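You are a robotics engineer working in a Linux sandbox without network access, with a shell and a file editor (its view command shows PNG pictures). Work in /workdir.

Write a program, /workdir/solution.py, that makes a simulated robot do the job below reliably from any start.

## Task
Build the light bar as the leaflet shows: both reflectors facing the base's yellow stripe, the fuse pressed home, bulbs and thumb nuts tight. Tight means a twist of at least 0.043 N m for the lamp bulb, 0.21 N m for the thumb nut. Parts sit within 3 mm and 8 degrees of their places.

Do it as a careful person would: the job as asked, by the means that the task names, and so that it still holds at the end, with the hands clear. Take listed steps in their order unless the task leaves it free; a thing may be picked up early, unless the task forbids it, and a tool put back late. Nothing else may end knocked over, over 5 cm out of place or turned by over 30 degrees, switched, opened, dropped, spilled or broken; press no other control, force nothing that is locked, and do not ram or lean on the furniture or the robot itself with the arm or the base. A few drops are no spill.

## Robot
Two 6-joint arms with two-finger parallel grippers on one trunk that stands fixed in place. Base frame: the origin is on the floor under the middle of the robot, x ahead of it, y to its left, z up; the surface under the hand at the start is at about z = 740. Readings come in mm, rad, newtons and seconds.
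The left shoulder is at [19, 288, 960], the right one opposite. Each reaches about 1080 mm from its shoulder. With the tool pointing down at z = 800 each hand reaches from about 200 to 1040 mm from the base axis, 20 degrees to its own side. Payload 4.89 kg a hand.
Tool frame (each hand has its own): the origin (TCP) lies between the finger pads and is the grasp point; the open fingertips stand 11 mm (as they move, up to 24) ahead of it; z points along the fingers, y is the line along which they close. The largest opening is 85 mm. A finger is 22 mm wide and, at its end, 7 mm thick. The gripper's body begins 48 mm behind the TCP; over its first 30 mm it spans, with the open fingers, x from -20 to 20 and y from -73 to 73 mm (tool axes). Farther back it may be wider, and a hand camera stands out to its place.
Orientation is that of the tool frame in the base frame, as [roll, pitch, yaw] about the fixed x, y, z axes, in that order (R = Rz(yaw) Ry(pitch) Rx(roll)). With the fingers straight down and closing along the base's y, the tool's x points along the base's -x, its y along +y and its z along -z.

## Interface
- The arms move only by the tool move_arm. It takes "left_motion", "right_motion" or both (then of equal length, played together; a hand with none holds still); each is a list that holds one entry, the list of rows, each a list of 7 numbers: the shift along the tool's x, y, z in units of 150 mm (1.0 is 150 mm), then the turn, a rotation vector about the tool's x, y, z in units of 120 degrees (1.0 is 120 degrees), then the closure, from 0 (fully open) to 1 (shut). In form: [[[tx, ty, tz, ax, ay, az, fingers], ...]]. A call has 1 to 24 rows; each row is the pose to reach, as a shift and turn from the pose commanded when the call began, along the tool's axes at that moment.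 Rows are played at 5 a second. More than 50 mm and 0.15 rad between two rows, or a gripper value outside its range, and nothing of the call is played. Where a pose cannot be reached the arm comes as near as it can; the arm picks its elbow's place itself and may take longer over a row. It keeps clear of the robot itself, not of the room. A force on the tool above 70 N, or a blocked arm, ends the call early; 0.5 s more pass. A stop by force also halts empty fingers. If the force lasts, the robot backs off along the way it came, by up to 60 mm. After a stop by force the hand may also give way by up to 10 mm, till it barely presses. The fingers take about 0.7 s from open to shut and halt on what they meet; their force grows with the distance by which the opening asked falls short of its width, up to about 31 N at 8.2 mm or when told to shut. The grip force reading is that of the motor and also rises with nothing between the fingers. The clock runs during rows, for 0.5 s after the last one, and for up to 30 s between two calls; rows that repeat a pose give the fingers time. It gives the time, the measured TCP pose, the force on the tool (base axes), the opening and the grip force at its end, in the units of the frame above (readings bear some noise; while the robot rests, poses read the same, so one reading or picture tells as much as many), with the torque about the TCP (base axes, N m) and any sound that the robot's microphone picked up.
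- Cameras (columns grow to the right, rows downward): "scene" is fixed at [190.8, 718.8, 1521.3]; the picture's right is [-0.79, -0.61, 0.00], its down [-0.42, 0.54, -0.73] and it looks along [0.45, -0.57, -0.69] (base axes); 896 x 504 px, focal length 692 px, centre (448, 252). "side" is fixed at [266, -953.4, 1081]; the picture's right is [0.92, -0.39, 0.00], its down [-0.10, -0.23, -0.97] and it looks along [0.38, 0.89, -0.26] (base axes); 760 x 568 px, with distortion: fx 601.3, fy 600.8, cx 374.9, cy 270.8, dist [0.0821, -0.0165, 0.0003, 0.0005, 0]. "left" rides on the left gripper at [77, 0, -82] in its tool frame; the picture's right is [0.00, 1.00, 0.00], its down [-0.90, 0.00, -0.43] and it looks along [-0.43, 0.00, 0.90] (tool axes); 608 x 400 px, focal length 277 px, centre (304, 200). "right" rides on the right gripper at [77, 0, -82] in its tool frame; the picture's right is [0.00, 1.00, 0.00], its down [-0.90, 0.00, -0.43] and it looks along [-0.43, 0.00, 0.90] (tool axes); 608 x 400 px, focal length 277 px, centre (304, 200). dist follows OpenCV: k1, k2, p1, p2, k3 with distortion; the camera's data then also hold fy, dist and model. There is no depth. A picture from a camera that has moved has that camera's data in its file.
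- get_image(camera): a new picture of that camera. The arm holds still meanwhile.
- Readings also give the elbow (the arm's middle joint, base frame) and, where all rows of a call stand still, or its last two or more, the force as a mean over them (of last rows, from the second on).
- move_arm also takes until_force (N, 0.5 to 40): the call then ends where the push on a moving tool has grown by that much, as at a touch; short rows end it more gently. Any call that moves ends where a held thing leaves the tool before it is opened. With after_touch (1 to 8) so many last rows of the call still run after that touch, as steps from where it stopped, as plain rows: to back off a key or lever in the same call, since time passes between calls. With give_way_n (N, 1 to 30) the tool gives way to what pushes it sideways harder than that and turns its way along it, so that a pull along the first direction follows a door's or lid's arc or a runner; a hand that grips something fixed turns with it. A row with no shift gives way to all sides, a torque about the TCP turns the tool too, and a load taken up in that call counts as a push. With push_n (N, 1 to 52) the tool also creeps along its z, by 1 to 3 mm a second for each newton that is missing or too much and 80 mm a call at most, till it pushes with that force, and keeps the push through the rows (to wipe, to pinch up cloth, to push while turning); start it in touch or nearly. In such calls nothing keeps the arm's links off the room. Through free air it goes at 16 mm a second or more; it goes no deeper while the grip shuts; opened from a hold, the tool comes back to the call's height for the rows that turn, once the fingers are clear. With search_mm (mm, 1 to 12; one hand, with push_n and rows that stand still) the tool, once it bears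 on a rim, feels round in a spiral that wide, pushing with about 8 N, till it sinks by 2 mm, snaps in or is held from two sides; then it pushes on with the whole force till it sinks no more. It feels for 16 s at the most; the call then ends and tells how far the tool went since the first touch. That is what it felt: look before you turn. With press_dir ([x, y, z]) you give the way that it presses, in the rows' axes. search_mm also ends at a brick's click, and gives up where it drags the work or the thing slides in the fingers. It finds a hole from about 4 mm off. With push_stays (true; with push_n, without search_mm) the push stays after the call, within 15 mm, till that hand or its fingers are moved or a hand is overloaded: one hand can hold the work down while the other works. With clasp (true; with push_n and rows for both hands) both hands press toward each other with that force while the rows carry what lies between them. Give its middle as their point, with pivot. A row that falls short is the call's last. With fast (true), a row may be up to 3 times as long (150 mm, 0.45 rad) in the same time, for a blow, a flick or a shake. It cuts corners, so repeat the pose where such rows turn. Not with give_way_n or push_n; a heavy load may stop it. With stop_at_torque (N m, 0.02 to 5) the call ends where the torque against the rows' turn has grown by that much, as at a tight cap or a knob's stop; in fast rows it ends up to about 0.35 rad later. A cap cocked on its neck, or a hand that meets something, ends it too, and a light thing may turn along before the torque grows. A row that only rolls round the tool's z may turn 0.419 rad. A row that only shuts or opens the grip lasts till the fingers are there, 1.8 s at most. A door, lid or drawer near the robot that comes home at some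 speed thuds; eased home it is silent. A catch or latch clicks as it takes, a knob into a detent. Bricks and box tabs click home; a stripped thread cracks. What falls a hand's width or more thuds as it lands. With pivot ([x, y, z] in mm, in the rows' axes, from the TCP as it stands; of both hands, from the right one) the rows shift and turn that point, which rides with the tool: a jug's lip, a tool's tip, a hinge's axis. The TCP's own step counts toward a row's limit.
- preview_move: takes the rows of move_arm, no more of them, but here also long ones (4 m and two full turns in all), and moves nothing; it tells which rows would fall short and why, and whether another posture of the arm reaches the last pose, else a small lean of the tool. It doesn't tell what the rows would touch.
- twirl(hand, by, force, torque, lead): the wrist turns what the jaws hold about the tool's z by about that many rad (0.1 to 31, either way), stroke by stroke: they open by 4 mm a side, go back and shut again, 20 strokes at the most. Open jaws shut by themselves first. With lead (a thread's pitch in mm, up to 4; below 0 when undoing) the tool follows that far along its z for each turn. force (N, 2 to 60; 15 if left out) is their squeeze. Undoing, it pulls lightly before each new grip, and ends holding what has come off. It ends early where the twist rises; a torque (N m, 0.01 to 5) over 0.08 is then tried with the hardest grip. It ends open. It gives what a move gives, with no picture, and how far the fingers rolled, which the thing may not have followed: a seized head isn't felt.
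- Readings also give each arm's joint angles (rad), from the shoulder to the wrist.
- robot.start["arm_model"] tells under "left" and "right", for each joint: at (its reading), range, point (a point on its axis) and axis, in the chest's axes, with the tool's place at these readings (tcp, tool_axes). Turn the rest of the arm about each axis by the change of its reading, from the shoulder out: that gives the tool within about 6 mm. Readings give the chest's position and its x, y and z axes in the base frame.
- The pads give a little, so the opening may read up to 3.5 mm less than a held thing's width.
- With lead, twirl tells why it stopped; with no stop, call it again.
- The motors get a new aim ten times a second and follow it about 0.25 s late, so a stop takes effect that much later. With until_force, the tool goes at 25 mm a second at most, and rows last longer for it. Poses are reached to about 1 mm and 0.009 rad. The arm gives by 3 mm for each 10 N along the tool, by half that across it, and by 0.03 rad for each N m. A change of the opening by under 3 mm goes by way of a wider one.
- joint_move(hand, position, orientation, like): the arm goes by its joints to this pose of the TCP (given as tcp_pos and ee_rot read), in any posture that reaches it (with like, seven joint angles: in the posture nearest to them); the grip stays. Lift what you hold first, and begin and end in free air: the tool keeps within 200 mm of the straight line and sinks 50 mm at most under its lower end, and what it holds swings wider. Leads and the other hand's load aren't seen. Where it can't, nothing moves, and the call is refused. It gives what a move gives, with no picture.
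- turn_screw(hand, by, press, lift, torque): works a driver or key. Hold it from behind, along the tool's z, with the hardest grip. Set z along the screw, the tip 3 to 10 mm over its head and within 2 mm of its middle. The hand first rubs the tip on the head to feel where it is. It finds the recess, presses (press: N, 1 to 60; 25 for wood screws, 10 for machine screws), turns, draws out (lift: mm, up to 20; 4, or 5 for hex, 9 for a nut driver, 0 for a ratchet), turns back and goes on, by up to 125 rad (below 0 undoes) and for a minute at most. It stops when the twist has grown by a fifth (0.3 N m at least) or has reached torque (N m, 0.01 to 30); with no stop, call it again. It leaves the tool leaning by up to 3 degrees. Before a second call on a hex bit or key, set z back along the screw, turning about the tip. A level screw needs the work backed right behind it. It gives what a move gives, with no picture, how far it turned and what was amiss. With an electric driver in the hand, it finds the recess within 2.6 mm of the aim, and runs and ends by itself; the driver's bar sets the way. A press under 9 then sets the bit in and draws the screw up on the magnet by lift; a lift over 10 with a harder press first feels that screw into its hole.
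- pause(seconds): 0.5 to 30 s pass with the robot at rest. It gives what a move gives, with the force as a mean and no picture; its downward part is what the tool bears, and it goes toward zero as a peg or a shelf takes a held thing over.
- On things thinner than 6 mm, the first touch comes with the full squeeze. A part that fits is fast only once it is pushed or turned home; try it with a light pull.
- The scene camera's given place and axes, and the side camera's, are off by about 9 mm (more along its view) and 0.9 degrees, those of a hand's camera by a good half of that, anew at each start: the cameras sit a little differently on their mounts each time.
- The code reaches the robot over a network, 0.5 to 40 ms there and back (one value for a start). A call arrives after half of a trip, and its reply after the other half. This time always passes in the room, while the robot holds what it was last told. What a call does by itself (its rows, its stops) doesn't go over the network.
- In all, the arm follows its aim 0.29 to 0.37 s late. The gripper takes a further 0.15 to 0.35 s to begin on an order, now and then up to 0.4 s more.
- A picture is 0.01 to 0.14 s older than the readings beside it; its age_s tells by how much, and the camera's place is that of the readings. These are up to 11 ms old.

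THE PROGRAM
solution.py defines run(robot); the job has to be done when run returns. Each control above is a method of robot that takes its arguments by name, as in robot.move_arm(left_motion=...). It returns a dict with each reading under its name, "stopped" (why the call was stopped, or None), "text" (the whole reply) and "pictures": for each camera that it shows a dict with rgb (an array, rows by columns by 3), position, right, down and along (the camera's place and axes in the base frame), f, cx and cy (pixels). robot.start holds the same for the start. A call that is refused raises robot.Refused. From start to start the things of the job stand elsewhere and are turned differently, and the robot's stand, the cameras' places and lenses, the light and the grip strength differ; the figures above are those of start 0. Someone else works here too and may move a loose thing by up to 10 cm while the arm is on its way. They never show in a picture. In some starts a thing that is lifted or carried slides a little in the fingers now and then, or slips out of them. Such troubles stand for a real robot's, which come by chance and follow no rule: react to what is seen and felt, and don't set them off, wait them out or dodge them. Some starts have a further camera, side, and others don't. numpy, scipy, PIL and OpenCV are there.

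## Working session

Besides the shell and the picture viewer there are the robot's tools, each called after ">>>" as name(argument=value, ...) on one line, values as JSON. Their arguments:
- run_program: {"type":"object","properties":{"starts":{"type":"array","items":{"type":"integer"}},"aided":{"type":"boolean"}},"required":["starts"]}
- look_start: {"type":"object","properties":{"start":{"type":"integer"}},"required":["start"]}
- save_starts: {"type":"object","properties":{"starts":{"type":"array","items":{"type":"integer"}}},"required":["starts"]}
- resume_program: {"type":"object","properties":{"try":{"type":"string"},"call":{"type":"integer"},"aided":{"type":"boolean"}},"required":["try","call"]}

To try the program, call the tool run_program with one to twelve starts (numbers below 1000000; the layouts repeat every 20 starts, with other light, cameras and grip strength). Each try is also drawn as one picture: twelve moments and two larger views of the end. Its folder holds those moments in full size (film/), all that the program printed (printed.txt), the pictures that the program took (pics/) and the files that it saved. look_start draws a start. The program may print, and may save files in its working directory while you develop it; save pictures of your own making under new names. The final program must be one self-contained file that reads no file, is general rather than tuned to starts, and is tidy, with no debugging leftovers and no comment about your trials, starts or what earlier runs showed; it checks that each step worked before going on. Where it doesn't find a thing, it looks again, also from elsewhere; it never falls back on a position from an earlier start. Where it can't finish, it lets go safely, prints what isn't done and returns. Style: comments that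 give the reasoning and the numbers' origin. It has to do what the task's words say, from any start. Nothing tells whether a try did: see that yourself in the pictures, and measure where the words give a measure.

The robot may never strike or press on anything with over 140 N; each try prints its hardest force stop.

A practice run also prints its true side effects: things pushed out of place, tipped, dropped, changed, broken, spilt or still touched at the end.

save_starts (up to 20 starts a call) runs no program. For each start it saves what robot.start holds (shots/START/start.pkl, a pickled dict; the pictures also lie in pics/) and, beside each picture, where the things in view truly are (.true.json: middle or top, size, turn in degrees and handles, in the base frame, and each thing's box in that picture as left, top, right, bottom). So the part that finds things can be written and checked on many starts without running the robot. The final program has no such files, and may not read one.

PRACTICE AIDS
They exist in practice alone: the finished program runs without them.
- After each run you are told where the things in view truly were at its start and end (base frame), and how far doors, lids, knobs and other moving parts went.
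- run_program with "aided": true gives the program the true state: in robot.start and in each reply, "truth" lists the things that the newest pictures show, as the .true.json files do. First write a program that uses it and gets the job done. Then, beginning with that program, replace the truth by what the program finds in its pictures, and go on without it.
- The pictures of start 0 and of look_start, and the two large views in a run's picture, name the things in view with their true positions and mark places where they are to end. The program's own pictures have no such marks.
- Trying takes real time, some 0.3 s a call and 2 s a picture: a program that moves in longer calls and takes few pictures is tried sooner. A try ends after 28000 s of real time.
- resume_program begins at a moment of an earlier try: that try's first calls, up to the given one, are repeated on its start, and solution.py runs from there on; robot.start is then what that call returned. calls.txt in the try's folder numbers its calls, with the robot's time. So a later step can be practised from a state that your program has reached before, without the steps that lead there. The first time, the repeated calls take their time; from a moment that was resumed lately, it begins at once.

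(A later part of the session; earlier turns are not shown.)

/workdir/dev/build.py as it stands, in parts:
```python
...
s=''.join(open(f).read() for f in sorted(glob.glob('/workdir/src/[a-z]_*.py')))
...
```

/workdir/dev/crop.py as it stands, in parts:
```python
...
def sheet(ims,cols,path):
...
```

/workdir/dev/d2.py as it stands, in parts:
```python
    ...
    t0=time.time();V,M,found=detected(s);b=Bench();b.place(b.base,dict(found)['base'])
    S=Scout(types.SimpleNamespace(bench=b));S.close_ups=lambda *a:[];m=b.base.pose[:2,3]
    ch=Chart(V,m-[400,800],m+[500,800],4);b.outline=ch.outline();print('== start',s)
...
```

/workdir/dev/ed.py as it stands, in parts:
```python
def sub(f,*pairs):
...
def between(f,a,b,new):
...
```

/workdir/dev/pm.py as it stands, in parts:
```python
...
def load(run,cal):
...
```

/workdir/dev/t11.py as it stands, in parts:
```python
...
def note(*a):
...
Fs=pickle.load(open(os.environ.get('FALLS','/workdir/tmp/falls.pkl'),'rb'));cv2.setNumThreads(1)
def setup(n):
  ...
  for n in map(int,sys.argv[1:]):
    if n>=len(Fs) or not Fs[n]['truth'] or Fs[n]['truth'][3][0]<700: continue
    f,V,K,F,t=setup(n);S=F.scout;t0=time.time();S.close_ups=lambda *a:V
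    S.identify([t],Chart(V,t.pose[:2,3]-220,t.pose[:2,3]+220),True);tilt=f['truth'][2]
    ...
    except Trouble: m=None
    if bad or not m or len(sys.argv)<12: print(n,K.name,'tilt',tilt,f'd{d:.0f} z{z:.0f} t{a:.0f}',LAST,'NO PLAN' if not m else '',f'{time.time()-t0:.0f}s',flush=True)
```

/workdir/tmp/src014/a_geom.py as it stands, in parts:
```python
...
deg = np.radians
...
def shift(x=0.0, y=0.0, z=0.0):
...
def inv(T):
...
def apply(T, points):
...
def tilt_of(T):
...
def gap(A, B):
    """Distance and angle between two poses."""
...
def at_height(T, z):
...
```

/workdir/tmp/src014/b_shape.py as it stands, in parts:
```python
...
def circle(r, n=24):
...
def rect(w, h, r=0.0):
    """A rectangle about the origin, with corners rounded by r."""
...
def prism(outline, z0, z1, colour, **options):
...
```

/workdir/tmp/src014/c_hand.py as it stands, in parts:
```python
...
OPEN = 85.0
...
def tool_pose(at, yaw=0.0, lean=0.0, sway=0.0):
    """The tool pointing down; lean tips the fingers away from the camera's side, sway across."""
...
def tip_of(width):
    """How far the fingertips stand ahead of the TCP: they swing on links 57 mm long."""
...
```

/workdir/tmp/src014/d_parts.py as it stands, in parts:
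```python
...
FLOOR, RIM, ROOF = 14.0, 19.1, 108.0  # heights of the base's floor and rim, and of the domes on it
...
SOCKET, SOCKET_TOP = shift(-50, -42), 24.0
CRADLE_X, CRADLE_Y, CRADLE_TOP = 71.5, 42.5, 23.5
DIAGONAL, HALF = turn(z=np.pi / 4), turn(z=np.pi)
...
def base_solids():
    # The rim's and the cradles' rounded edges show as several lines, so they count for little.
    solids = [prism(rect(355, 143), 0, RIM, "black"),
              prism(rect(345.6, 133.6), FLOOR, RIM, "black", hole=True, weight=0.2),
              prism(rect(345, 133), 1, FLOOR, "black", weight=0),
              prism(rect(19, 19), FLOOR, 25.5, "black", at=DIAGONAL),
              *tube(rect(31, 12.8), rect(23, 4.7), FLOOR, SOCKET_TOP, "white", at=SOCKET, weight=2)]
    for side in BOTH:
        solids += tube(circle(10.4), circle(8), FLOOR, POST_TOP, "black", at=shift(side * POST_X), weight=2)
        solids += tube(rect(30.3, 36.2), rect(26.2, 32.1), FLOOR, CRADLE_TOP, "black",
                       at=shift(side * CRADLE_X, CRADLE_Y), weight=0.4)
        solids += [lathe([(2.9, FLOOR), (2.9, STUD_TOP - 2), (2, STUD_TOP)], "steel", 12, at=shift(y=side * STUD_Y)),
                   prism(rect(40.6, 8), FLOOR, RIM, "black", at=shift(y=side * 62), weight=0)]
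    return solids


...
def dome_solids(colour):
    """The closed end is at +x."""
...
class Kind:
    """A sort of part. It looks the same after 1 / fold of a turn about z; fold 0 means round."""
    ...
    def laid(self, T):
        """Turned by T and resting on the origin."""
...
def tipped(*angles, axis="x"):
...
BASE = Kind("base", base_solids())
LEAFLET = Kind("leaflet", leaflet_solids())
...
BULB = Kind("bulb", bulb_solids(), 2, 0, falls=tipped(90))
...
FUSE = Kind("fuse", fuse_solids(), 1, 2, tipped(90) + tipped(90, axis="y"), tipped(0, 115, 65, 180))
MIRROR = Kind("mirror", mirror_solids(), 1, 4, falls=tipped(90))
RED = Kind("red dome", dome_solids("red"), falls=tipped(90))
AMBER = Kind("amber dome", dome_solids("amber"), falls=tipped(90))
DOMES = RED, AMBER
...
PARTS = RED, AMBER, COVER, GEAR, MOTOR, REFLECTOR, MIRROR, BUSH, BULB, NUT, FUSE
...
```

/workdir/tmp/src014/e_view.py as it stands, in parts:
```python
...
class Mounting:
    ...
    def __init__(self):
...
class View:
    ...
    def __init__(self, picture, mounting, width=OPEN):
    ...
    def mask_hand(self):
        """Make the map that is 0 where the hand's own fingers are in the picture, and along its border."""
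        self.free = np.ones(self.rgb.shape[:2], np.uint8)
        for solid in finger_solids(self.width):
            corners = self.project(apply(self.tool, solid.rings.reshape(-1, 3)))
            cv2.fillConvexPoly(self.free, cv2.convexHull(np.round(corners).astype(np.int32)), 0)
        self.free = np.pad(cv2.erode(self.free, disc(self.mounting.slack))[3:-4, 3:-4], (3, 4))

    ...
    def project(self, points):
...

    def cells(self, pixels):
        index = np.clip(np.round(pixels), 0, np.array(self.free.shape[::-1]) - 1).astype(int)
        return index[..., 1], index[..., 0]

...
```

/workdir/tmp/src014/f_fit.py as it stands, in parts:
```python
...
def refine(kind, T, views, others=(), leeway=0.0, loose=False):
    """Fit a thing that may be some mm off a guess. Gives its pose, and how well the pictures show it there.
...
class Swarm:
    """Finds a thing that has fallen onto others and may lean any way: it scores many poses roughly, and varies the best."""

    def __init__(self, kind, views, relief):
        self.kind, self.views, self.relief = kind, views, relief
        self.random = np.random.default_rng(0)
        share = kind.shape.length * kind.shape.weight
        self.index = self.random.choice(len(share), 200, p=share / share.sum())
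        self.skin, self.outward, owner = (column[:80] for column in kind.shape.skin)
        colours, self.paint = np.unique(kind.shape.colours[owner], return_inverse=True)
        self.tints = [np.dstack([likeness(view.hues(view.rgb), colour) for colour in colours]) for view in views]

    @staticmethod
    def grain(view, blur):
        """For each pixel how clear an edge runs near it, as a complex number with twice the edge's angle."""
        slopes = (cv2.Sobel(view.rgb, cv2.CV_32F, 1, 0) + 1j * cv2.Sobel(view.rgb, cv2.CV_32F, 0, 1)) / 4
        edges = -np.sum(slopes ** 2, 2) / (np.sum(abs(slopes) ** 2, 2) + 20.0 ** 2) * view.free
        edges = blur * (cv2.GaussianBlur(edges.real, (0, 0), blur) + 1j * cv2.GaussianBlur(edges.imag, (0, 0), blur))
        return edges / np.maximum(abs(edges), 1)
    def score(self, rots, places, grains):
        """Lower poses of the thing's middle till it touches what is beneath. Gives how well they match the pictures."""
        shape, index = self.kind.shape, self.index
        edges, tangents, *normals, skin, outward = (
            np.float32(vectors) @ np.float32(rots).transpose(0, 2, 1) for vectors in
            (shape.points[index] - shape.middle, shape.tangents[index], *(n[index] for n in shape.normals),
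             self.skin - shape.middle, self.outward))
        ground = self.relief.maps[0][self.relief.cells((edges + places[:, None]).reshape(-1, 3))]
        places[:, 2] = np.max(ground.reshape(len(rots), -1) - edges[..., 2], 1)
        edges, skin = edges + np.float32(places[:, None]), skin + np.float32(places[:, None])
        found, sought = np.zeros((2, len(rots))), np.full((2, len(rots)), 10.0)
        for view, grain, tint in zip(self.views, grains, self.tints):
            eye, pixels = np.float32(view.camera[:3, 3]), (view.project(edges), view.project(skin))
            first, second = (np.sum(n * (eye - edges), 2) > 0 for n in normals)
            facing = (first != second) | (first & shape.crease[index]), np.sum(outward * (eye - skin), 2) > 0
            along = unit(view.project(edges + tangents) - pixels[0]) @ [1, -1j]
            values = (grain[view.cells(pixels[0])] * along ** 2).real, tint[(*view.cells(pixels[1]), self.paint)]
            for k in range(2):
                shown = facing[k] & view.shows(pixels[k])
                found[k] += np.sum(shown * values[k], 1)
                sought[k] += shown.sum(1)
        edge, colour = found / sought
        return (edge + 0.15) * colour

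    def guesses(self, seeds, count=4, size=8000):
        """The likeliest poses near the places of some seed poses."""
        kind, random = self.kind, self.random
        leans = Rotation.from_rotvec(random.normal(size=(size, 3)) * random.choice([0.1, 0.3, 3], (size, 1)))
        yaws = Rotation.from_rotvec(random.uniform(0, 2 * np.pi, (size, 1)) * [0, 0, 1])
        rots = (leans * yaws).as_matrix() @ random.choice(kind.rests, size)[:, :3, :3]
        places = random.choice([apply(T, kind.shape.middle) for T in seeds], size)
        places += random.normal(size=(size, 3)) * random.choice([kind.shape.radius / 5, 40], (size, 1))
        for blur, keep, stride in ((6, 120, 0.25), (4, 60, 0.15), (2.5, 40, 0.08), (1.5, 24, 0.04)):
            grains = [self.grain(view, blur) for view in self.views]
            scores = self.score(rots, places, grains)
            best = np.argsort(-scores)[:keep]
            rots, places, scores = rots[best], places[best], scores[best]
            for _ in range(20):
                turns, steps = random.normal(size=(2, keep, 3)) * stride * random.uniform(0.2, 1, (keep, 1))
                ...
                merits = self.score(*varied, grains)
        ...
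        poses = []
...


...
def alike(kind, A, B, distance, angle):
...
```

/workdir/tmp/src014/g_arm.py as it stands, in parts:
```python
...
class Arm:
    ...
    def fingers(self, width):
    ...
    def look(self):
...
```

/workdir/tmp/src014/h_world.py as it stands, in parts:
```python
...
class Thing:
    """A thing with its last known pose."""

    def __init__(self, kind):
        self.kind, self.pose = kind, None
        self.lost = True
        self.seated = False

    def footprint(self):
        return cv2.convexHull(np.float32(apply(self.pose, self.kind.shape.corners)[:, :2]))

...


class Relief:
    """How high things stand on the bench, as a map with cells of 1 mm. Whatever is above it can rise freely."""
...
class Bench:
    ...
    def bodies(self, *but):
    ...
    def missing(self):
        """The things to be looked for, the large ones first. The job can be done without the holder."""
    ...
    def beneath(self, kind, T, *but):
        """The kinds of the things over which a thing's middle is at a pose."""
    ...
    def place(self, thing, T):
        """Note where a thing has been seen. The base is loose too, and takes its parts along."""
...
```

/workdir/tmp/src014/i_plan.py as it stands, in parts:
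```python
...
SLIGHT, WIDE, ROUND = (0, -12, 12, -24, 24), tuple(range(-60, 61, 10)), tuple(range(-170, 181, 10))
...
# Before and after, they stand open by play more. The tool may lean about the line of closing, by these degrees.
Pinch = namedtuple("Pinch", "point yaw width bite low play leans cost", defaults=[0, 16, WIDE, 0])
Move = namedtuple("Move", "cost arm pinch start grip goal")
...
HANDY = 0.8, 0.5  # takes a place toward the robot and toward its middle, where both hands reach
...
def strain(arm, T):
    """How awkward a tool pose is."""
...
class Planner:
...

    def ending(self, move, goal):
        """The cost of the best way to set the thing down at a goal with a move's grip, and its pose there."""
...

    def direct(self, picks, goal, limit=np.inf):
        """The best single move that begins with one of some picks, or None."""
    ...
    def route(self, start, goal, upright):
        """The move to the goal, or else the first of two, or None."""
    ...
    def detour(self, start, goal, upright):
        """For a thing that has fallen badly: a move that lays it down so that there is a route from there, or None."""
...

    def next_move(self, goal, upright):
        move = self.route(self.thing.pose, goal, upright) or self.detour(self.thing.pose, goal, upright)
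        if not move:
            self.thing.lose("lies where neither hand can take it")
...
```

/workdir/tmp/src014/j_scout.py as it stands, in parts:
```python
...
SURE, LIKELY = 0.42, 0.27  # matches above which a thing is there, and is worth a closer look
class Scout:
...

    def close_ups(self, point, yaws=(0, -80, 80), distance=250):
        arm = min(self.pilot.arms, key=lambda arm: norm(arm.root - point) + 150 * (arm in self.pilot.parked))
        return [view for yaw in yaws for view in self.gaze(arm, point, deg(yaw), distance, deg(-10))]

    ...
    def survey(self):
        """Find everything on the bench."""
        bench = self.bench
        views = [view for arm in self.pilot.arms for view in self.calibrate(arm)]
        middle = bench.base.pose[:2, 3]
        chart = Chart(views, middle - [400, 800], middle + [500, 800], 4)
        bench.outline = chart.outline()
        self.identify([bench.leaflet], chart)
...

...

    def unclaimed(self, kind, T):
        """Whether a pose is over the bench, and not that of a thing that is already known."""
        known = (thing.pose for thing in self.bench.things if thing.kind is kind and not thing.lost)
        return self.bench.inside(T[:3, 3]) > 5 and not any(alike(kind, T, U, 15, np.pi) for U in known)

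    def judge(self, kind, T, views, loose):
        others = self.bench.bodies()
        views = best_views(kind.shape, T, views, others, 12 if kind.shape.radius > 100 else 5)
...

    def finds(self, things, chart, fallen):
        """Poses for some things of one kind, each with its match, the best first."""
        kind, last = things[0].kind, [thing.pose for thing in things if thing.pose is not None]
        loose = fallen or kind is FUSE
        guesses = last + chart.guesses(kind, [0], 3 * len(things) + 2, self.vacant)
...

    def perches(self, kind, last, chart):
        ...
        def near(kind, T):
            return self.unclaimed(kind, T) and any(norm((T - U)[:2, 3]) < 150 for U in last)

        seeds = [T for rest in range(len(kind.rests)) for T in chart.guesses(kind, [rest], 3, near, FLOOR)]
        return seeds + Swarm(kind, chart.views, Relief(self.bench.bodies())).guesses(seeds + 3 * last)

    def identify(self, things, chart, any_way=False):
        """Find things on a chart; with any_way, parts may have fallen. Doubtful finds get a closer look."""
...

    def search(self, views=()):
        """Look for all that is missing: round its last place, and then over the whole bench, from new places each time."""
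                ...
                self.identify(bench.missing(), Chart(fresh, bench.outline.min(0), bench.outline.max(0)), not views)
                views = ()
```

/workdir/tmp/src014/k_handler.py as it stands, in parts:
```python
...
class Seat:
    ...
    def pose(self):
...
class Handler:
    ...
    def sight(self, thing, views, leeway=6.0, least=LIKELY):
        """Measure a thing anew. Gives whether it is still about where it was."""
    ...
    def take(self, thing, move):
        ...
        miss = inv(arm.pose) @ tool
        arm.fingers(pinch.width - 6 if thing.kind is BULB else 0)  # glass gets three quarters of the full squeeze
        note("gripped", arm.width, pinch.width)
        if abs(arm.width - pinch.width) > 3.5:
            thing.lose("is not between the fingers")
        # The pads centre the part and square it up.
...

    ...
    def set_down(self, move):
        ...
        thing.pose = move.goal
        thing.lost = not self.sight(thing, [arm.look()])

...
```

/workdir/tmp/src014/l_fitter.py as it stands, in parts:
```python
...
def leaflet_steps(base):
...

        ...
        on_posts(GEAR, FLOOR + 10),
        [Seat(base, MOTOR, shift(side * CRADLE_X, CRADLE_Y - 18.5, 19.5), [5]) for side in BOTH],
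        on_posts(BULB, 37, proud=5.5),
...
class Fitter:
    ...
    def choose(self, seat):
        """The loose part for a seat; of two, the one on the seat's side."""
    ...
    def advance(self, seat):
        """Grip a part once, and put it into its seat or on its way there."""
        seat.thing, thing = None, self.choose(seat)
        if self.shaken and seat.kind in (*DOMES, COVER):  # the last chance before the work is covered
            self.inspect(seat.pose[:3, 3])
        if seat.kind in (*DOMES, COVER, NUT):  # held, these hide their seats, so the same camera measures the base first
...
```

View /workdir/tmp/a.png

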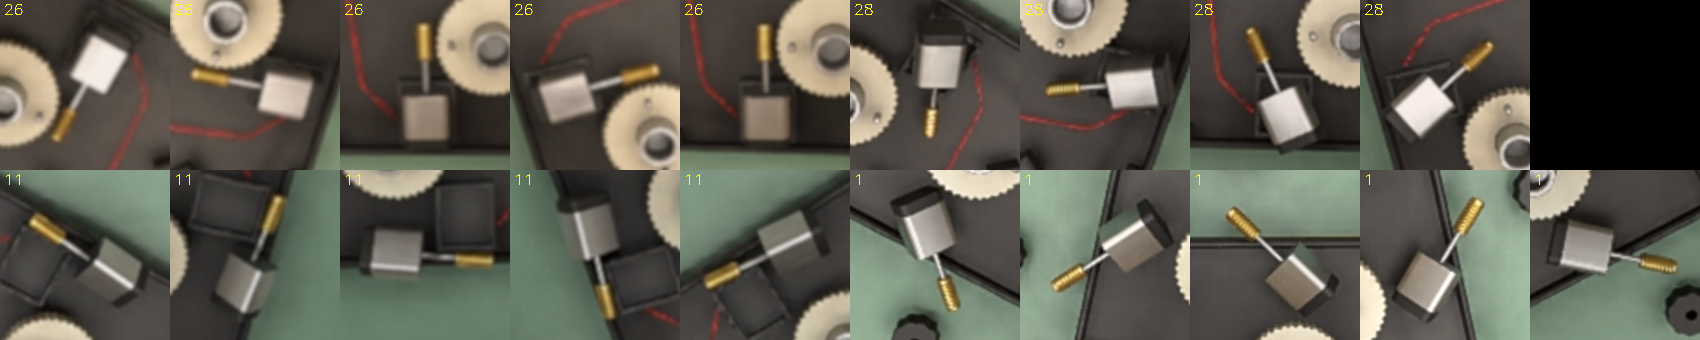

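```bash
cd /workdir/dev; cat > /tmp/e.py <<'EOF'
from ed import *
sub('d_parts.py','''dome_solids("red"), falls=tipped(90))''','''dome_solids("red"), falls=DOME_FALLS)''','''dome_solids("amber"), falls=tipped(90))''','''dome_solids("amber"), falls=DOME_FALLS)''',
'''RED = Kind(''','''DOME_FALLS = tipped(90) + tipped(-90, 90, axis="y")
RED = Kind(''',
'''                   prism(rect(40.6, 8)''','''                   prism(rect(26, 32), FLOOR, CRADLE_BED, "black", at=shift(side * CRADLE_X, CRADLE_Y), weight=0),
                   prism(rect(40.6, 8)''',
'CRADLE_X, CRADLE_Y, CRADLE_TOP = 71.5, 42.5, 23.5','CRADLE_X, CRADLE_Y, CRADLE_BED, CRADLE_TOP = 71.5, 42.5, 19.5, 23.5')
sub('l_fitter.py','CRADLE_Y - 18.5, 19.5)','CRADLE_Y - 18.5, CRADLE_BED)',
'''        seat.thing, thing = None, self.choose(seat)
''','''        seat.thing, thing = None, self.choose(seat)
        thing.goal = seat.pose
''')
sub('h_world.py','''        self.kind, self.pose = kind, None
''','''        self.kind, self.pose, self.goal = kind, None, None
''','''    """A thing with its last known pose."""''','''    """A thing with its last known pose, and the one that it was last on its way to."""''',
'''    def footprint(self):''','''    def haunts(self):
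        """The poses at which to look for it first."""
        return [T for T in (self.pose, self.goal) if T is not None]

    def footprint(self):''')
sub('j_scout.py','''[thing.pose for thing in things if thing.pose is not None]
''','''[T for thing in things for T in thing.haunts()]
''',
'< 150 for U in last)','< 130 + kind.shape.radius for U in last)',
'''    def close_ups(self, point, yaws=(0, -80, 80), distance=250):''','''    def close_ups(self, point, yaws=(0, -80, 80), distance=250, lean=-10):''',
'deg(yaw), distance, deg(-10))]','deg(yaw), distance, deg(lean))]',
'''    def search(self, views=()):''','''    def study(self, thing):
        """Measure a small part that lies on other things once more: how it leans shows only from near and aslant."""
        kind, others = thing.kind, self.bench.bodies(thing)
        views = self.close_ups(apply(thing.pose, kind.shape.middle), (150, 75, 0, -75, -150), 190, 12)
        guesses = thing.haunts() + Swarm(kind, views, Relief(others)).guesses([thing.pose])
        T, merit = max((refine(kind, T, views, others, 3, True) for T in guesses), key=lambda find: find[1])
        note("study", kind.name, T[:3, 3], round(np.degrees(tilt_of(T))), round(merit, 2))
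        if merit > LIKELY and alike(kind, T, thing.pose, 25, np.pi):
            thing.pose = T

    def search(self, views=()):''',
'''        bench = self.bench
        for thing in bench.missing():
            if thing.lost and thing.pose is not None:
''','''        bench = self.bench
        strays = [thing for thing in bench.missing() if thing.pose is not None]
        for thing in strays:
            if thing.lost:
''',
'''                views = ()
''','''                views = ()
        for thing in strays:
            if not thing.lost and thing.kind.shape.radius < 60 and bench.beneath(thing.kind, thing.pose, thing):
                self.study(thing)
''')
sub('i_plan.py',
'''Pinch = namedtuple("Pinch", "point yaw width bite low play leans cost", defaults=[0, 16, WIDE, 0])''',
'''# A rough pinch is not square to the part, which turns as the pads close.
Pinch = namedtuple("Pinch", "point yaw width bite low play leans cost rough", defaults=[0, 16, WIDE, 0, False])''',
'''    def ending(self, move, goal):''','''    def snatches(self, start):
        """Rough grips from straight above, at any turn and a little aside, for a thing that is hemmed in."""
        shape, top, bottom = self.kind.shape, self.kind.top(start), self.kind.bottom(start)
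        tips = max(top - 40, min((top + bottom) / 2 - 2.5, top - 12), bottom + 2)
        for yaw, aside in itertools.product(deg(np.arange(0, 360, 10)), (0, -4, 4, -8, 8)):
            T = tool_pose(apply(start, shape.middle), yaw) @ shift(aside)
            x, y, _ = apply(inv(T) @ start, shape.cloud).T
            low, high = y[abs(x) < 13].min(), y[abs(x) < 13].max()
            if high - low < OPEN - 8:
                pinch = Pinch(shape.middle, 0, high - low, 0, play=8, rough=True)
                T = at_height(T @ shift(y=(low + high) / 2), tips + tip_of(pinch.width - 10))
                for arm in self.pilot.arms:
                    yield Move(pinch.width / 10 + abs(aside) / 8 + strain(arm, T), arm, pinch, start, inv(start) @ T, None)

    def ending(self, move, goal):''',
'''    def next_move(self, goal, upright):
        move = self.route(self.thing.pose, goal, upright) or self.detour(self.thing.pose, goal, upright)
''','''    def rescue(self, start, goal):
        """A move that merely gets the thing out into the open, or None."""
        picks = list(self.snatches(start))
        halts = itertools.chain(*self.halts(goal[:2, 3] * HANDY, self.kind.laid(start)))
        return next(filter(None, (self.direct(picks, halt) for halt in halts)), None)

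    def next_move(self, goal, upright):
        start = self.thing.pose
        move = self.route(start, goal, upright) or self.detour(start, goal, upright) or self.rescue(start, goal)
''')
sub('k_handler.py',
'''        if abs(arm.width - pinch.width) > 3.5:
''','''        if not (3 if pinch.rough else pinch.width - 3.5) < arm.width < pinch.width + 3.5:
''',
'''        arm.fingers(pinch.width - 6 if thing.kind is BULB else 0)''','''        arm.fingers(13 if thing.kind is BULB else 0)''',
'''        thing.lost = not self.sight(thing, [arm.look()])''','''        thing.lost = move.pinch.rough or not self.sight(thing, [arm.look()])''')
sub('dev/t11.py',"if n>=len(Fs) or not Fs[n]['truth'] or Fs[n]['truth'][3][0]<700: continue","Fs[n]['truth']=Fs[n]['truth'] or (np.zeros(3),0,0,(740,740))\n    if Fs[n]['truth'][3][0]<700: continue",
"'NO PLAN' if not m else ''","'NO PLAN' if not m else f'w{m.pinch.width:.0f} rough {m.pinch.rough} cost {m.cost:.1f}'",
"S.close_ups=lambda *a:V","S.close_ups=lambda *a:V;t.goal=min((s.pose for s in F.seats if s.kind is K),key=lambda T:gap(T,t.pose)[0])")
EOF
PYTHONPATH=. python /tmp/e.py; python build.py
(timeout 570 python t11.py 9 20 11 14 15 26 28 > /tmp/o1 2>&1 &  FALLS=/workdir/tmp/falls013.pkl timeout 570 python t11.py 19 29 37 41 47 48 70 > /tmp/o2 2>&1; wait); cat /tmp/o1 /tmp/o2 | cut -c1-200
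```

```text
2225 lines
9 fuse tilt 0 d789 z14 t90 0.62 w35 rough True cost 5.8 28s
20 fuse tilt 0 d621 z-0 t90 0.68 w36 rough True cost 3.9 24s
11 motor tilt 40.0 d1 z2 t38 0.42 w30 rough False cost 2.4 18s
14 amber dome tilt 90.0 d0 z2 t90 0.45 NO PLAN 30s
15 cover tilt 109.0 d279 z132 t98 0.3 w38 rough False cost 5.4 39s
26 motor tilt 0.0 d1 z1 t0 0.44 w24 rough False cost 2.6 16s
28 motor tilt 17.0 d1 z6 t100 0.44 w50 rough True cost 5.3 18s
19 bulb tilt 90.0 d2 z2 t90 0.6 w49 rough True cost 5.7 22s
29 reflector tilt 124.0 d275 z139 t122 0.32 NO PLAN 17s
37 mirror tilt 90.0 d0 z-0 t90 0.66 w72 rough True cost 8.0 11s
41 thumb nut tilt 0 NOT FOUND 0.28 away 810
47 bulb tilt 90.0 d1 z3 t90 0.64 w21 rough True cost 4.4 34s
48 fuse tilt 0 d716 z0 t90 0.7 w30 rough True cost 3.0 22s
70 reflector tilt 103.0 d1 z11 t101 0.54 w67 rough True cost 6.7 13s
```

```bash
cd /workdir/dev; cat > /tmp/e.py <<'EOF'
from ed import *
sub('f_fit.py','''    def __init__(self, kind, views, relief):
        self.kind, self.views, self.relief = kind, views, relief
''','''    def __init__(self, kind, views, others):
        self.kind, self.views, self.relief = kind, views, Relief(others)
''',
'''for colour in colours]) for view in views]
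''','''for colour in colours]) for view in views]
        for view, tint in zip(views, self.tints):  # bright things all look much alike, so the known ones are dimmed
            known = np.zeros_like(view.free)
            for shape, T in others:
                if shape.colours[0] in ("white", "steel", "chrome"):
                    cv2.fillConvexPoly(known, view.hull(apply(T, shape.corners)), 1)
            tint[known > 0] *= 0.4
''')
sub('e_view.py','''            corners = self.project(apply(self.tool, solid.rings.reshape(-1, 3)))
            cv2.fillConvexPoly(self.free, cv2.convexHull(np.round(corners).astype(np.int32)), 0)
''','''            cv2.fillConvexPoly(self.free, self.hull(apply(self.tool, solid.rings.reshape(-1, 3))), 0)
''','''    def cells(self, pixels):''','''    def hull(self, points):
        return cv2.convexHull(np.round(self.project(points)).astype(np.int32))

    def cells(self, pixels):''')
sub('j_scout.py','Relief(self.bench.bodies())','self.bench.bodies()','Swarm(kind, views, Relief(others))','Swarm(kind, views, others)')
EOF
PYTHONPATH=. python /tmp/e.py; python build.py
(timeout 570 python t11.py 1 6 15 16 32 > /tmp/o1 2>&1 &  FALLS=/workdir/tmp/falls013.pkl timeout 570 python t11.py 5 29 54 58 64 76 > /tmp/o2 2>&1; wait); cat /tmp/o1 /tmp/o2 | cut -c1-200
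for p in "120 motor" "111 fuse" "108 fuse"; do set -- $p; grep -A400 -m1 "$2 has slipped" ../runs/014_start$1/log.txt | grep -m1 checkpoint; done
cat > x3.py <<'EOF'
# resumed practice: look again for parts that lie on the base, and stop after a few seats
_b=Fitter.build
def _build(F):
    for t in F.bench.parts:
        if not t.seated and not t.lost and BASE in F.bench.beneath(t.kind,t.pose): t.lost=True
    F.scout.search()
    k=next(i for i,st in enumerate(F.steps) if not all(s.done for s in st));F.steps=F.steps[:k+1]
    _b(F)
Fitter.build=_build
EOF
```

```text
2233 lines
1 motor tilt 27.0 d1 z1 t159 0.64 w27 rough True cost 2.7 16s
6 cover tilt 18.0 d1 z-0 t19 0.66 w10 rough False cost 0.6 38s
15 cover tilt 109.0 NOT FOUND 0.25 away 172
16 motor tilt 121.0 d1 z1 t61 0.58 w30 rough False cost 5.8 14s
32 cover tilt 170.0 d1 z12 t170 0.68 w2 rough False cost 5.9 17s
5 mirror tilt 74.0 d166 z-13 t81 0.29 NO PLAN 28s
29 reflector tilt 124.0 NOT FOUND 0.2 away 91
54 reflector tilt 98.0 NOT FOUND 0.24 away 121
58 motor tilt 64.0 d1 z1 t64 0.55 w30 rough False cost 1.3 15s
64 mirror tilt 94.0 NOT FOUND 0.28 away 104
76 motor tilt 33.0 d1 z-0 t34 0.58 w24 rough False cost 1.1 14s
## checkpoint 214
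## checkpoint 459
## checkpoint 460
```

```bash
cd /workdir/dev; cat > /tmp/v.py <<'EOF'
from t11 import *
import t11
ims=[]
for p,n in (('falls',15),('falls013',29),('falls013',5)):
    t11.Fs=pickle.load(open(f'/workdir/tmp/{p}.pkl','rb'))
    f,V,K,F,t=setup(n);S=Swarm(K,V,F.bench.bodies())
    for k in (1,3):
        a=V[k].rgb[:,:,::-1].copy();cv2.circle(a,tuple(V[k].project(f['truth'][0]).astype(int).tolist()),4,(0,0,255),-1)
        ims+=[cv2.resize(x,None,fx=.65,fy=.65) for x in (a,np.uint8(255*np.dstack([S.tints[k][...,-1 if K is not MIRROR else 0]]*3)))]
sheet(ims,4,'/workdir/tmp/a.png')
EOF
PYTHONPATH=. python /tmp/v.py
```

```text
Traceback (most recent call last):
  File "/tmp/v.py", line 1, in <module>
    from t11 import *
  File "/workdir/dev/t11.py", line 2, in <module>
    from common import *
  File "/workdir/dev/common.py", line 3, in <module>
    for f in sorted(glob.glob(SRC+'/[a-z]_*.py')): exec(compile(open(f).read(),f,'exec'))
                                                   ~~~~^^^^^^^^^^^^^^^^^^^^^^^^^^^^^^^^^^
  File "/workdir/dev/../src/a_geom.py", line 7, in <module>
    import cv2
ModuleNotFoundError: No module named 'cv2'
```

View /workdir/tmp/a.png

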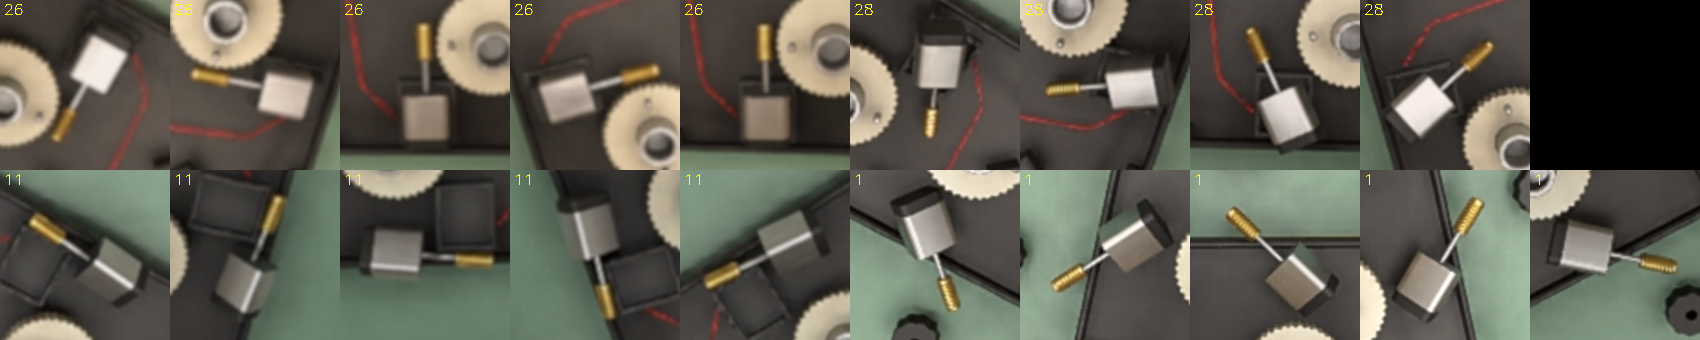

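```bash
cd /workdir/dev; cp /tmp/v.py v1.py; python v1.py
```

```text
(no output)
```

View /workdir/tmp/a.png

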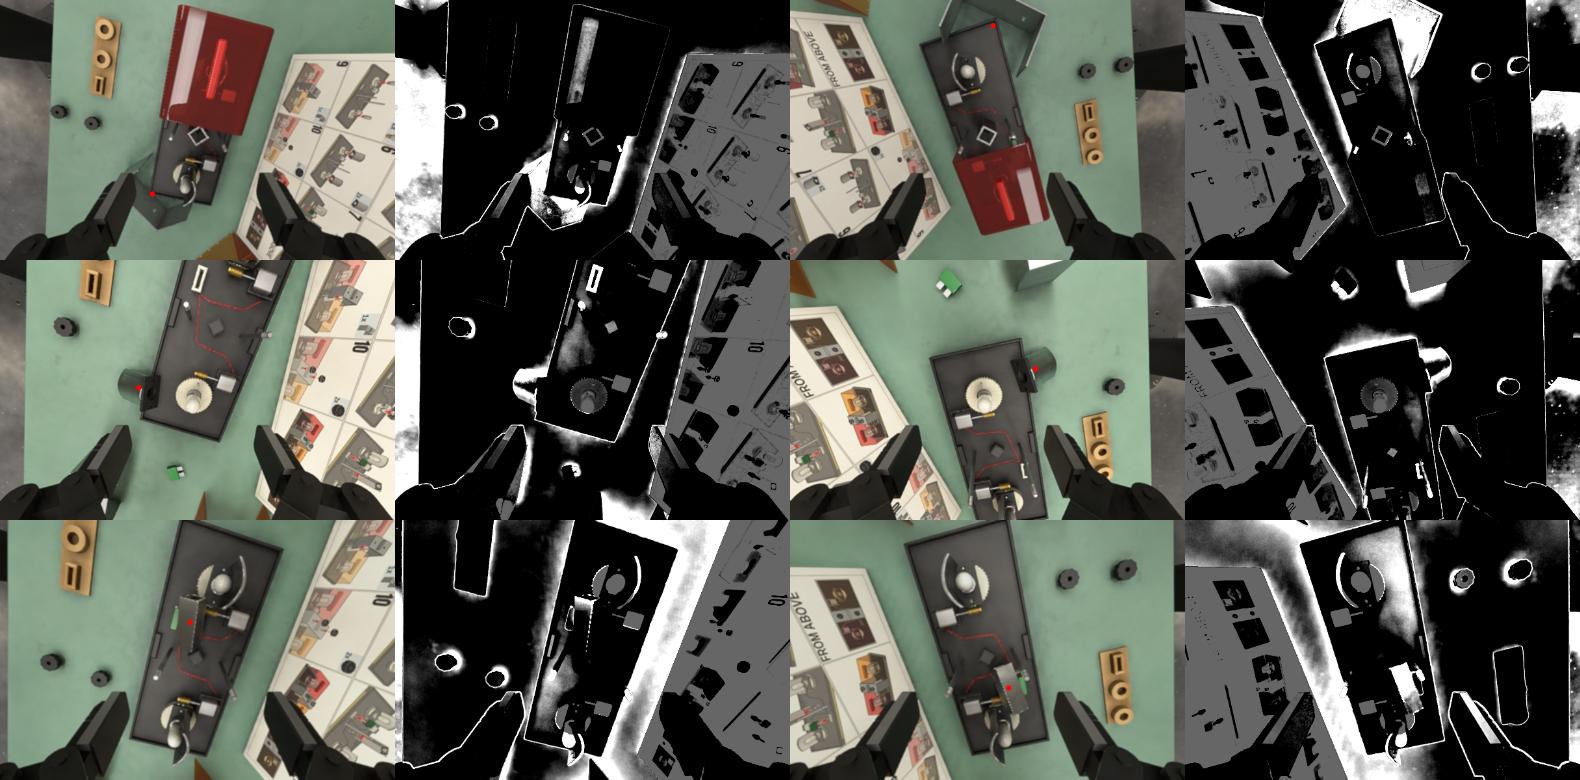

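```bash
cd /workdir/dev; cat > /tmp/e.py <<'EOF'
from ed import *
sub('f_fit.py','return (edge + 0.15) * colour','return (edge + 0.1) * (colour + 0.4)',
'((6, 120, 0.25), (4, 60, 0.15), (2.5, 40, 0.08), (1.5, 24, 0.04))','((6, 400, 0.25), (4, 150, 0.15), (2.5, 60, 0.08), (1.5, 30, 0.04))')
sub('dev/t11.py',"S.close_ups=lambda *a:V;","S.close_ups=lambda *a:[];")
EOF
PYTHONPATH=. python /tmp/e.py; python build.py
(timeout 570 python t11.py 1 2 6 11 15 16 17 23 28 32 > /tmp/o1 2>&1 &  FALLS=/workdir/tmp/falls013.pkl timeout 570 python t11.py 5 14 29 45 54 56 58 64 76 77 > /tmp/o2 2>&1; wait); cat /tmp/o1 /tmp/o2 | cut -c1-200
```

```text
2233 lines
1 motor tilt 27.0 d1 z1 t26 0.64 w30 rough False cost 3.8 21s
2 amber dome tilt 9.0 d1 z-0 t9 0.59 w12 rough False cost 0.5 36s
6 cover tilt 18.0 d1 z-0 t19 0.66 w10 rough False cost 0.6 42s
11 motor tilt 40.0 NOT FOUND 0.39 away 45
15 cover tilt 109.0 NOT FOUND 0.35 away 172
16 motor tilt 121.0 d1 z1 t121 0.52 w28 rough True cost 5.0 16s
17 red dome tilt 10.0 d1 z-1 t10 0.57 w12 rough False cost 0.3 13s
23 red dome tilt 3.0 d1 z-0 t3 0.61 w12 rough False cost 0.1 28s
28 motor tilt 17.0 d1 z7 t83 0.44 w33 rough True cost 5.5 19s
32 cover tilt 170.0 d1 z12 t170 0.68 w2 rough False cost 5.9 18s
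5 mirror tilt 74.0 d1 z-0 t104 0.48 w44 rough True cost 6.1 21s
14 red dome tilt 16.0 d1 z-1 t15 0.63 w12 rough False cost 0.4 36s
29 reflector tilt 124.0 NOT FOUND 0.24 away 91
45 gear tilt 43.0 NOT FOUND 0.31 away 33
54 reflector tilt 98.0 NOT FOUND 0.24 away 121
56 red dome tilt 15.0 d1 z-0 t15 0.64 w12 rough False cost 0.4 33s
58 motor tilt 64.0 d1 z0 t62 0.51 w30 rough False cost 1.2 15s
64 mirror tilt 94.0 NOT FOUND 0.24 away 104
76 motor tilt 33.0 NOT FOUND 0.29 away 51
77 bulb tilt 75.0 d1 z6 t75 0.53 w19 rough False cost 2.2 13s
```

```bash
cd /workdir/dev; cat > /tmp/e.py <<'EOF'
from ed import *
sub('f_fit.py','''        self.random = np.random.default_rng(0)
        share''','''        share''','''    def __init__(self, kind, views, others):
''','''    random = np.random.default_rng(0)  # shared, so that a second search tries other poses

    def __init__(self, kind, views, others):
''','tint[known > 0] *= 0.4','tint[known > 0] *= 0.6','(colour + 0.4)','(colour + 0.2)','size=8000','size=12000')
between('j_scout.py','    def identify(','    def search(','''    def study(self, thing, T):
        """Measure a fallen part near a pose anew: how it leans shows only from near and aslant."""
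        kind, others = thing.kind, self.bench.bodies(thing)
        views = self.close_ups(apply(T, kind.shape.middle), (150, 75, 0, -75, -150), 150 + kind.shape.radius, 12)
        finds = [refine(kind, U, views, others, 3, True) for U in [T] + thing.haunts() + Swarm(kind, views, others).guesses([T])]
        note("study", kind.name, [(U[:3, 3].round().tolist(), round(np.degrees(tilt_of(U))), round(float(m), 2)) for U, m in finds])
        return max(finds, key=lambda find: find[1])

    def identify(self, things, chart, any_way=False):
        """Find things on a chart; with any_way, parts may have fallen. Doubtful finds get a closer look."""
        doubts = []
        for kind in dict.fromkeys(thing.kind for thing in things):
            wanted, fallen = [thing for thing in things if thing.kind is kind], any_way and kind in PARTS
            allowed, doubtful = self.unclaimed if fallen else self.vacant, []
            for T, merit in self.finds(wanted, chart, fallen):
                if wanted and merit > SURE and allowed(kind, T):
                    self.bench.place(wanted.pop(), T)
                elif merit > LIKELY and not (fallen and any(alike(kind, T, U, 20, np.pi) for U in doubtful)):
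                    doubtful.append(T)
            doubts += [(wanted, kind, T, fallen, allowed) for T in doubtful if kind is not LEAFLET]
        for wanted, kind, T, fallen, allowed in doubts:
            if wanted and allowed(kind, T):
                if fallen:
                    T, merit = self.study(wanted[-1], T)
                else:
                    T, merit = self.judge(kind, T, self.close_ups(apply(T, kind.shape.middle)), kind is FUSE)
                note("doubt", kind.name, T[:3, 3], merit)
                if merit > (SURE + LIKELY) / 2 and allowed(kind, T):
                    self.bench.place(wanted.pop(), T)

''')
sub('j_scout.py','''                self.study(thing)
''','''                T, merit = self.study(thing, thing.pose)
                if merit > LIKELY and self.unclaimed(thing.kind, T, thing):
                    thing.pose = T
''','''    def unclaimed(self, kind, T):''','''    def unclaimed(self, kind, T, *but):''',
'if thing.kind is kind and not thing.lost)','if thing.kind is kind and not thing.lost and thing not in but)')
EOF
PYTHONPATH=. python /tmp/e.py; python build.py 014_start120 214 x3.py
```

```text
2249 lines
```

>>> resume_program(try="014_start120", call=214, aided=true)

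```text
start 120: the program ran to its end; ended at 605 s after 95 calls; force stops 0; side effects: none; picture: runs/015_start120/film.png
truly, at the start (base frame, mm): light bar base middle [719.0, -56.0, 802.0], turned -91.0 degrees; thrust bush middle [573.0, -63.0, 745.0], turned -31.0 degrees; gear wheel middle [591.0, 219.0, 749.0], turned -32.0 degrees; worm motor middle [504.0, 258.0, 749.0], turned -35.0 degrees; lamp reflector middle [729.0, 477.0, 770.0], turned -170.0 degrees; lens dome middle [784.0, 327.0, 794.0], turned -107.0 degrees; thrust bush middle [534.0, -193.0, 745.0], turned -47.0 degrees; gear wheel middle [486.0, -427.0, 749.0], turned -94.0 degrees; worm motor middle [483.0, -267.0, 749.0], turned 59.0 degrees; lamp reflector middle [602.0, -477.0, 770.0], turned -89.0 degrees; lens dome middle [783.0, -357.0, 794.0], turned -42.0 degrees; diamond mirror middle [714.0, 202.0, 775.0], turned -42.0 degrees; centre cover middle [581.0, -321.0, 790.0], turned -4.0 degrees; lamp bulb middle [637.0, 337.0, 764.0], turned 69.0 degrees; thumb nut middle [578.0, -134.0, 748.0], turned 84.0 degrees; lamp bulb middle [599.0, 286.0, 764.0], turned -101.0 degrees
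truly, at the end (base frame, mm): light bar base middle [719.0, -56.0, 802.0], turned -91.0 degrees; thrust bush middle [721.0, 49.0, 759.0], turned -59.0 degrees; gear wheel middle [722.0, 50.0, 773.0], turned 89.0 degrees; worm motor middle [745.0, 15.0, 769.0], turned -91.0 degrees; lamp reflector middle [729.0, 477.0, 770.0], turned -170.0 degrees; lens dome middle [784.0, 327.0, 794.0], turned -107.0 degrees; thrust bush middle [717.0, -161.0, 759.0], turned -32.0 degrees; gear wheel middle [717.0, -160.0, 773.0], turned 89.0 degrees; worm motor middle [741.0, -128.0, 769.0], turned -91.0 degrees; lamp reflector middle [602.0, -477.0, 770.0], turned -89.0 degrees; lens dome middle [783.0, -357.0, 794.0], turned -42.0 degrees; diamond mirror middle [714.0, 202.0, 775.0], turned -42.0 degrees; centre cover middle [581.0, -321.0, 790.0], turned -4.0 degrees; lamp bulb middle [637.0, 337.0, 764.0], turned 69.0 degrees; thumb nut middle [578.0, -134.0, 748.0], turned 84.0 degrees; lamp bulb middle [599.0, 286.0, 764.0], turned -101.0 degrees
Not fitted: bulb, bulb, reflector, reflector, fuse, mirror, red dome, amber dome, cover, thumb nut, thumb nut.
real 144 cpu 33 MB 690
```

```bash
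cd /workdir/dev; ls; cat build.py; wc -l ../src/* 2>/dev/null || ls /workdir
```

```text
ba.py
ba2.py
build.py
c1.py
c2.py
c3.py
cal.pkl
common.py
crop.py
d1.py
d2.py
de.py
dr.py
e1.py
e2.py
e3.py
e4.py
e5.py
ed.py
ex.py
fv.py
h1.py
h2.py
k1.py
l1.py
lg.sh
log.py
m1.py
m2.py
m3.py
m4.py
mock.py
mv.py
ns.py
p_base.pkl
pm.py
sh.py
sl.py
st.py
sv.py
t1.py
t10.py
t11.py
t2.py
t3.py
t4.py
t5.py
t6.py
t7.py
t8.py
t9.py
tri.py
v1.py
w1.py
w2.py
x1.py
x2.py
x3.py
xlib.py
# build.py            -> dev build with logging
# build.py RUN CALL   -> dev build that resumes from a checkpoint
# build.py final      -> the finished program
import glob,sys,re
s=''.join(open(f).read() for f in sorted(glob.glob('/workdir/src/[a-z]_*.py')))
a=[x for x in sys.argv[1:] if not x.endswith('.py')]
if a==['final']: s=re.sub(r'^ *note\(.*\n','',s,flags=re.M)
else:
    s+='\n\nRESUME='+repr(f'/workdir/runs/{a[0]}/ck{a[1]}.pkl' if a else None)+'\n'+open('/workdir/dev/log.py').read()
    for f in sys.argv[1:]:
        if f.endswith('.py'): s+='\n\n'+open('/workdir/dev/'+f).read()
open('/workdir/solution.py','w').write(s.rstrip()+'\n');compile(s,'solution.py','exec');print(s.count('\n'),'lines')
    84 ../src/a_geom.py
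   143 ../src/b_shape.py
    52 ../src/c_hand.py
   163 ../src/d_parts.py
   174 ../src/e_view.py
   364 ../src/f_fit.py
   188 ../src/g_arm.py
   178 ../src/h_world.py
   223 ../src/i_plan.py
   197 ../src/j_scout.py
   197 ../src/k_handler.py
   203 ../src/l_fitter.py
  2166 total
```

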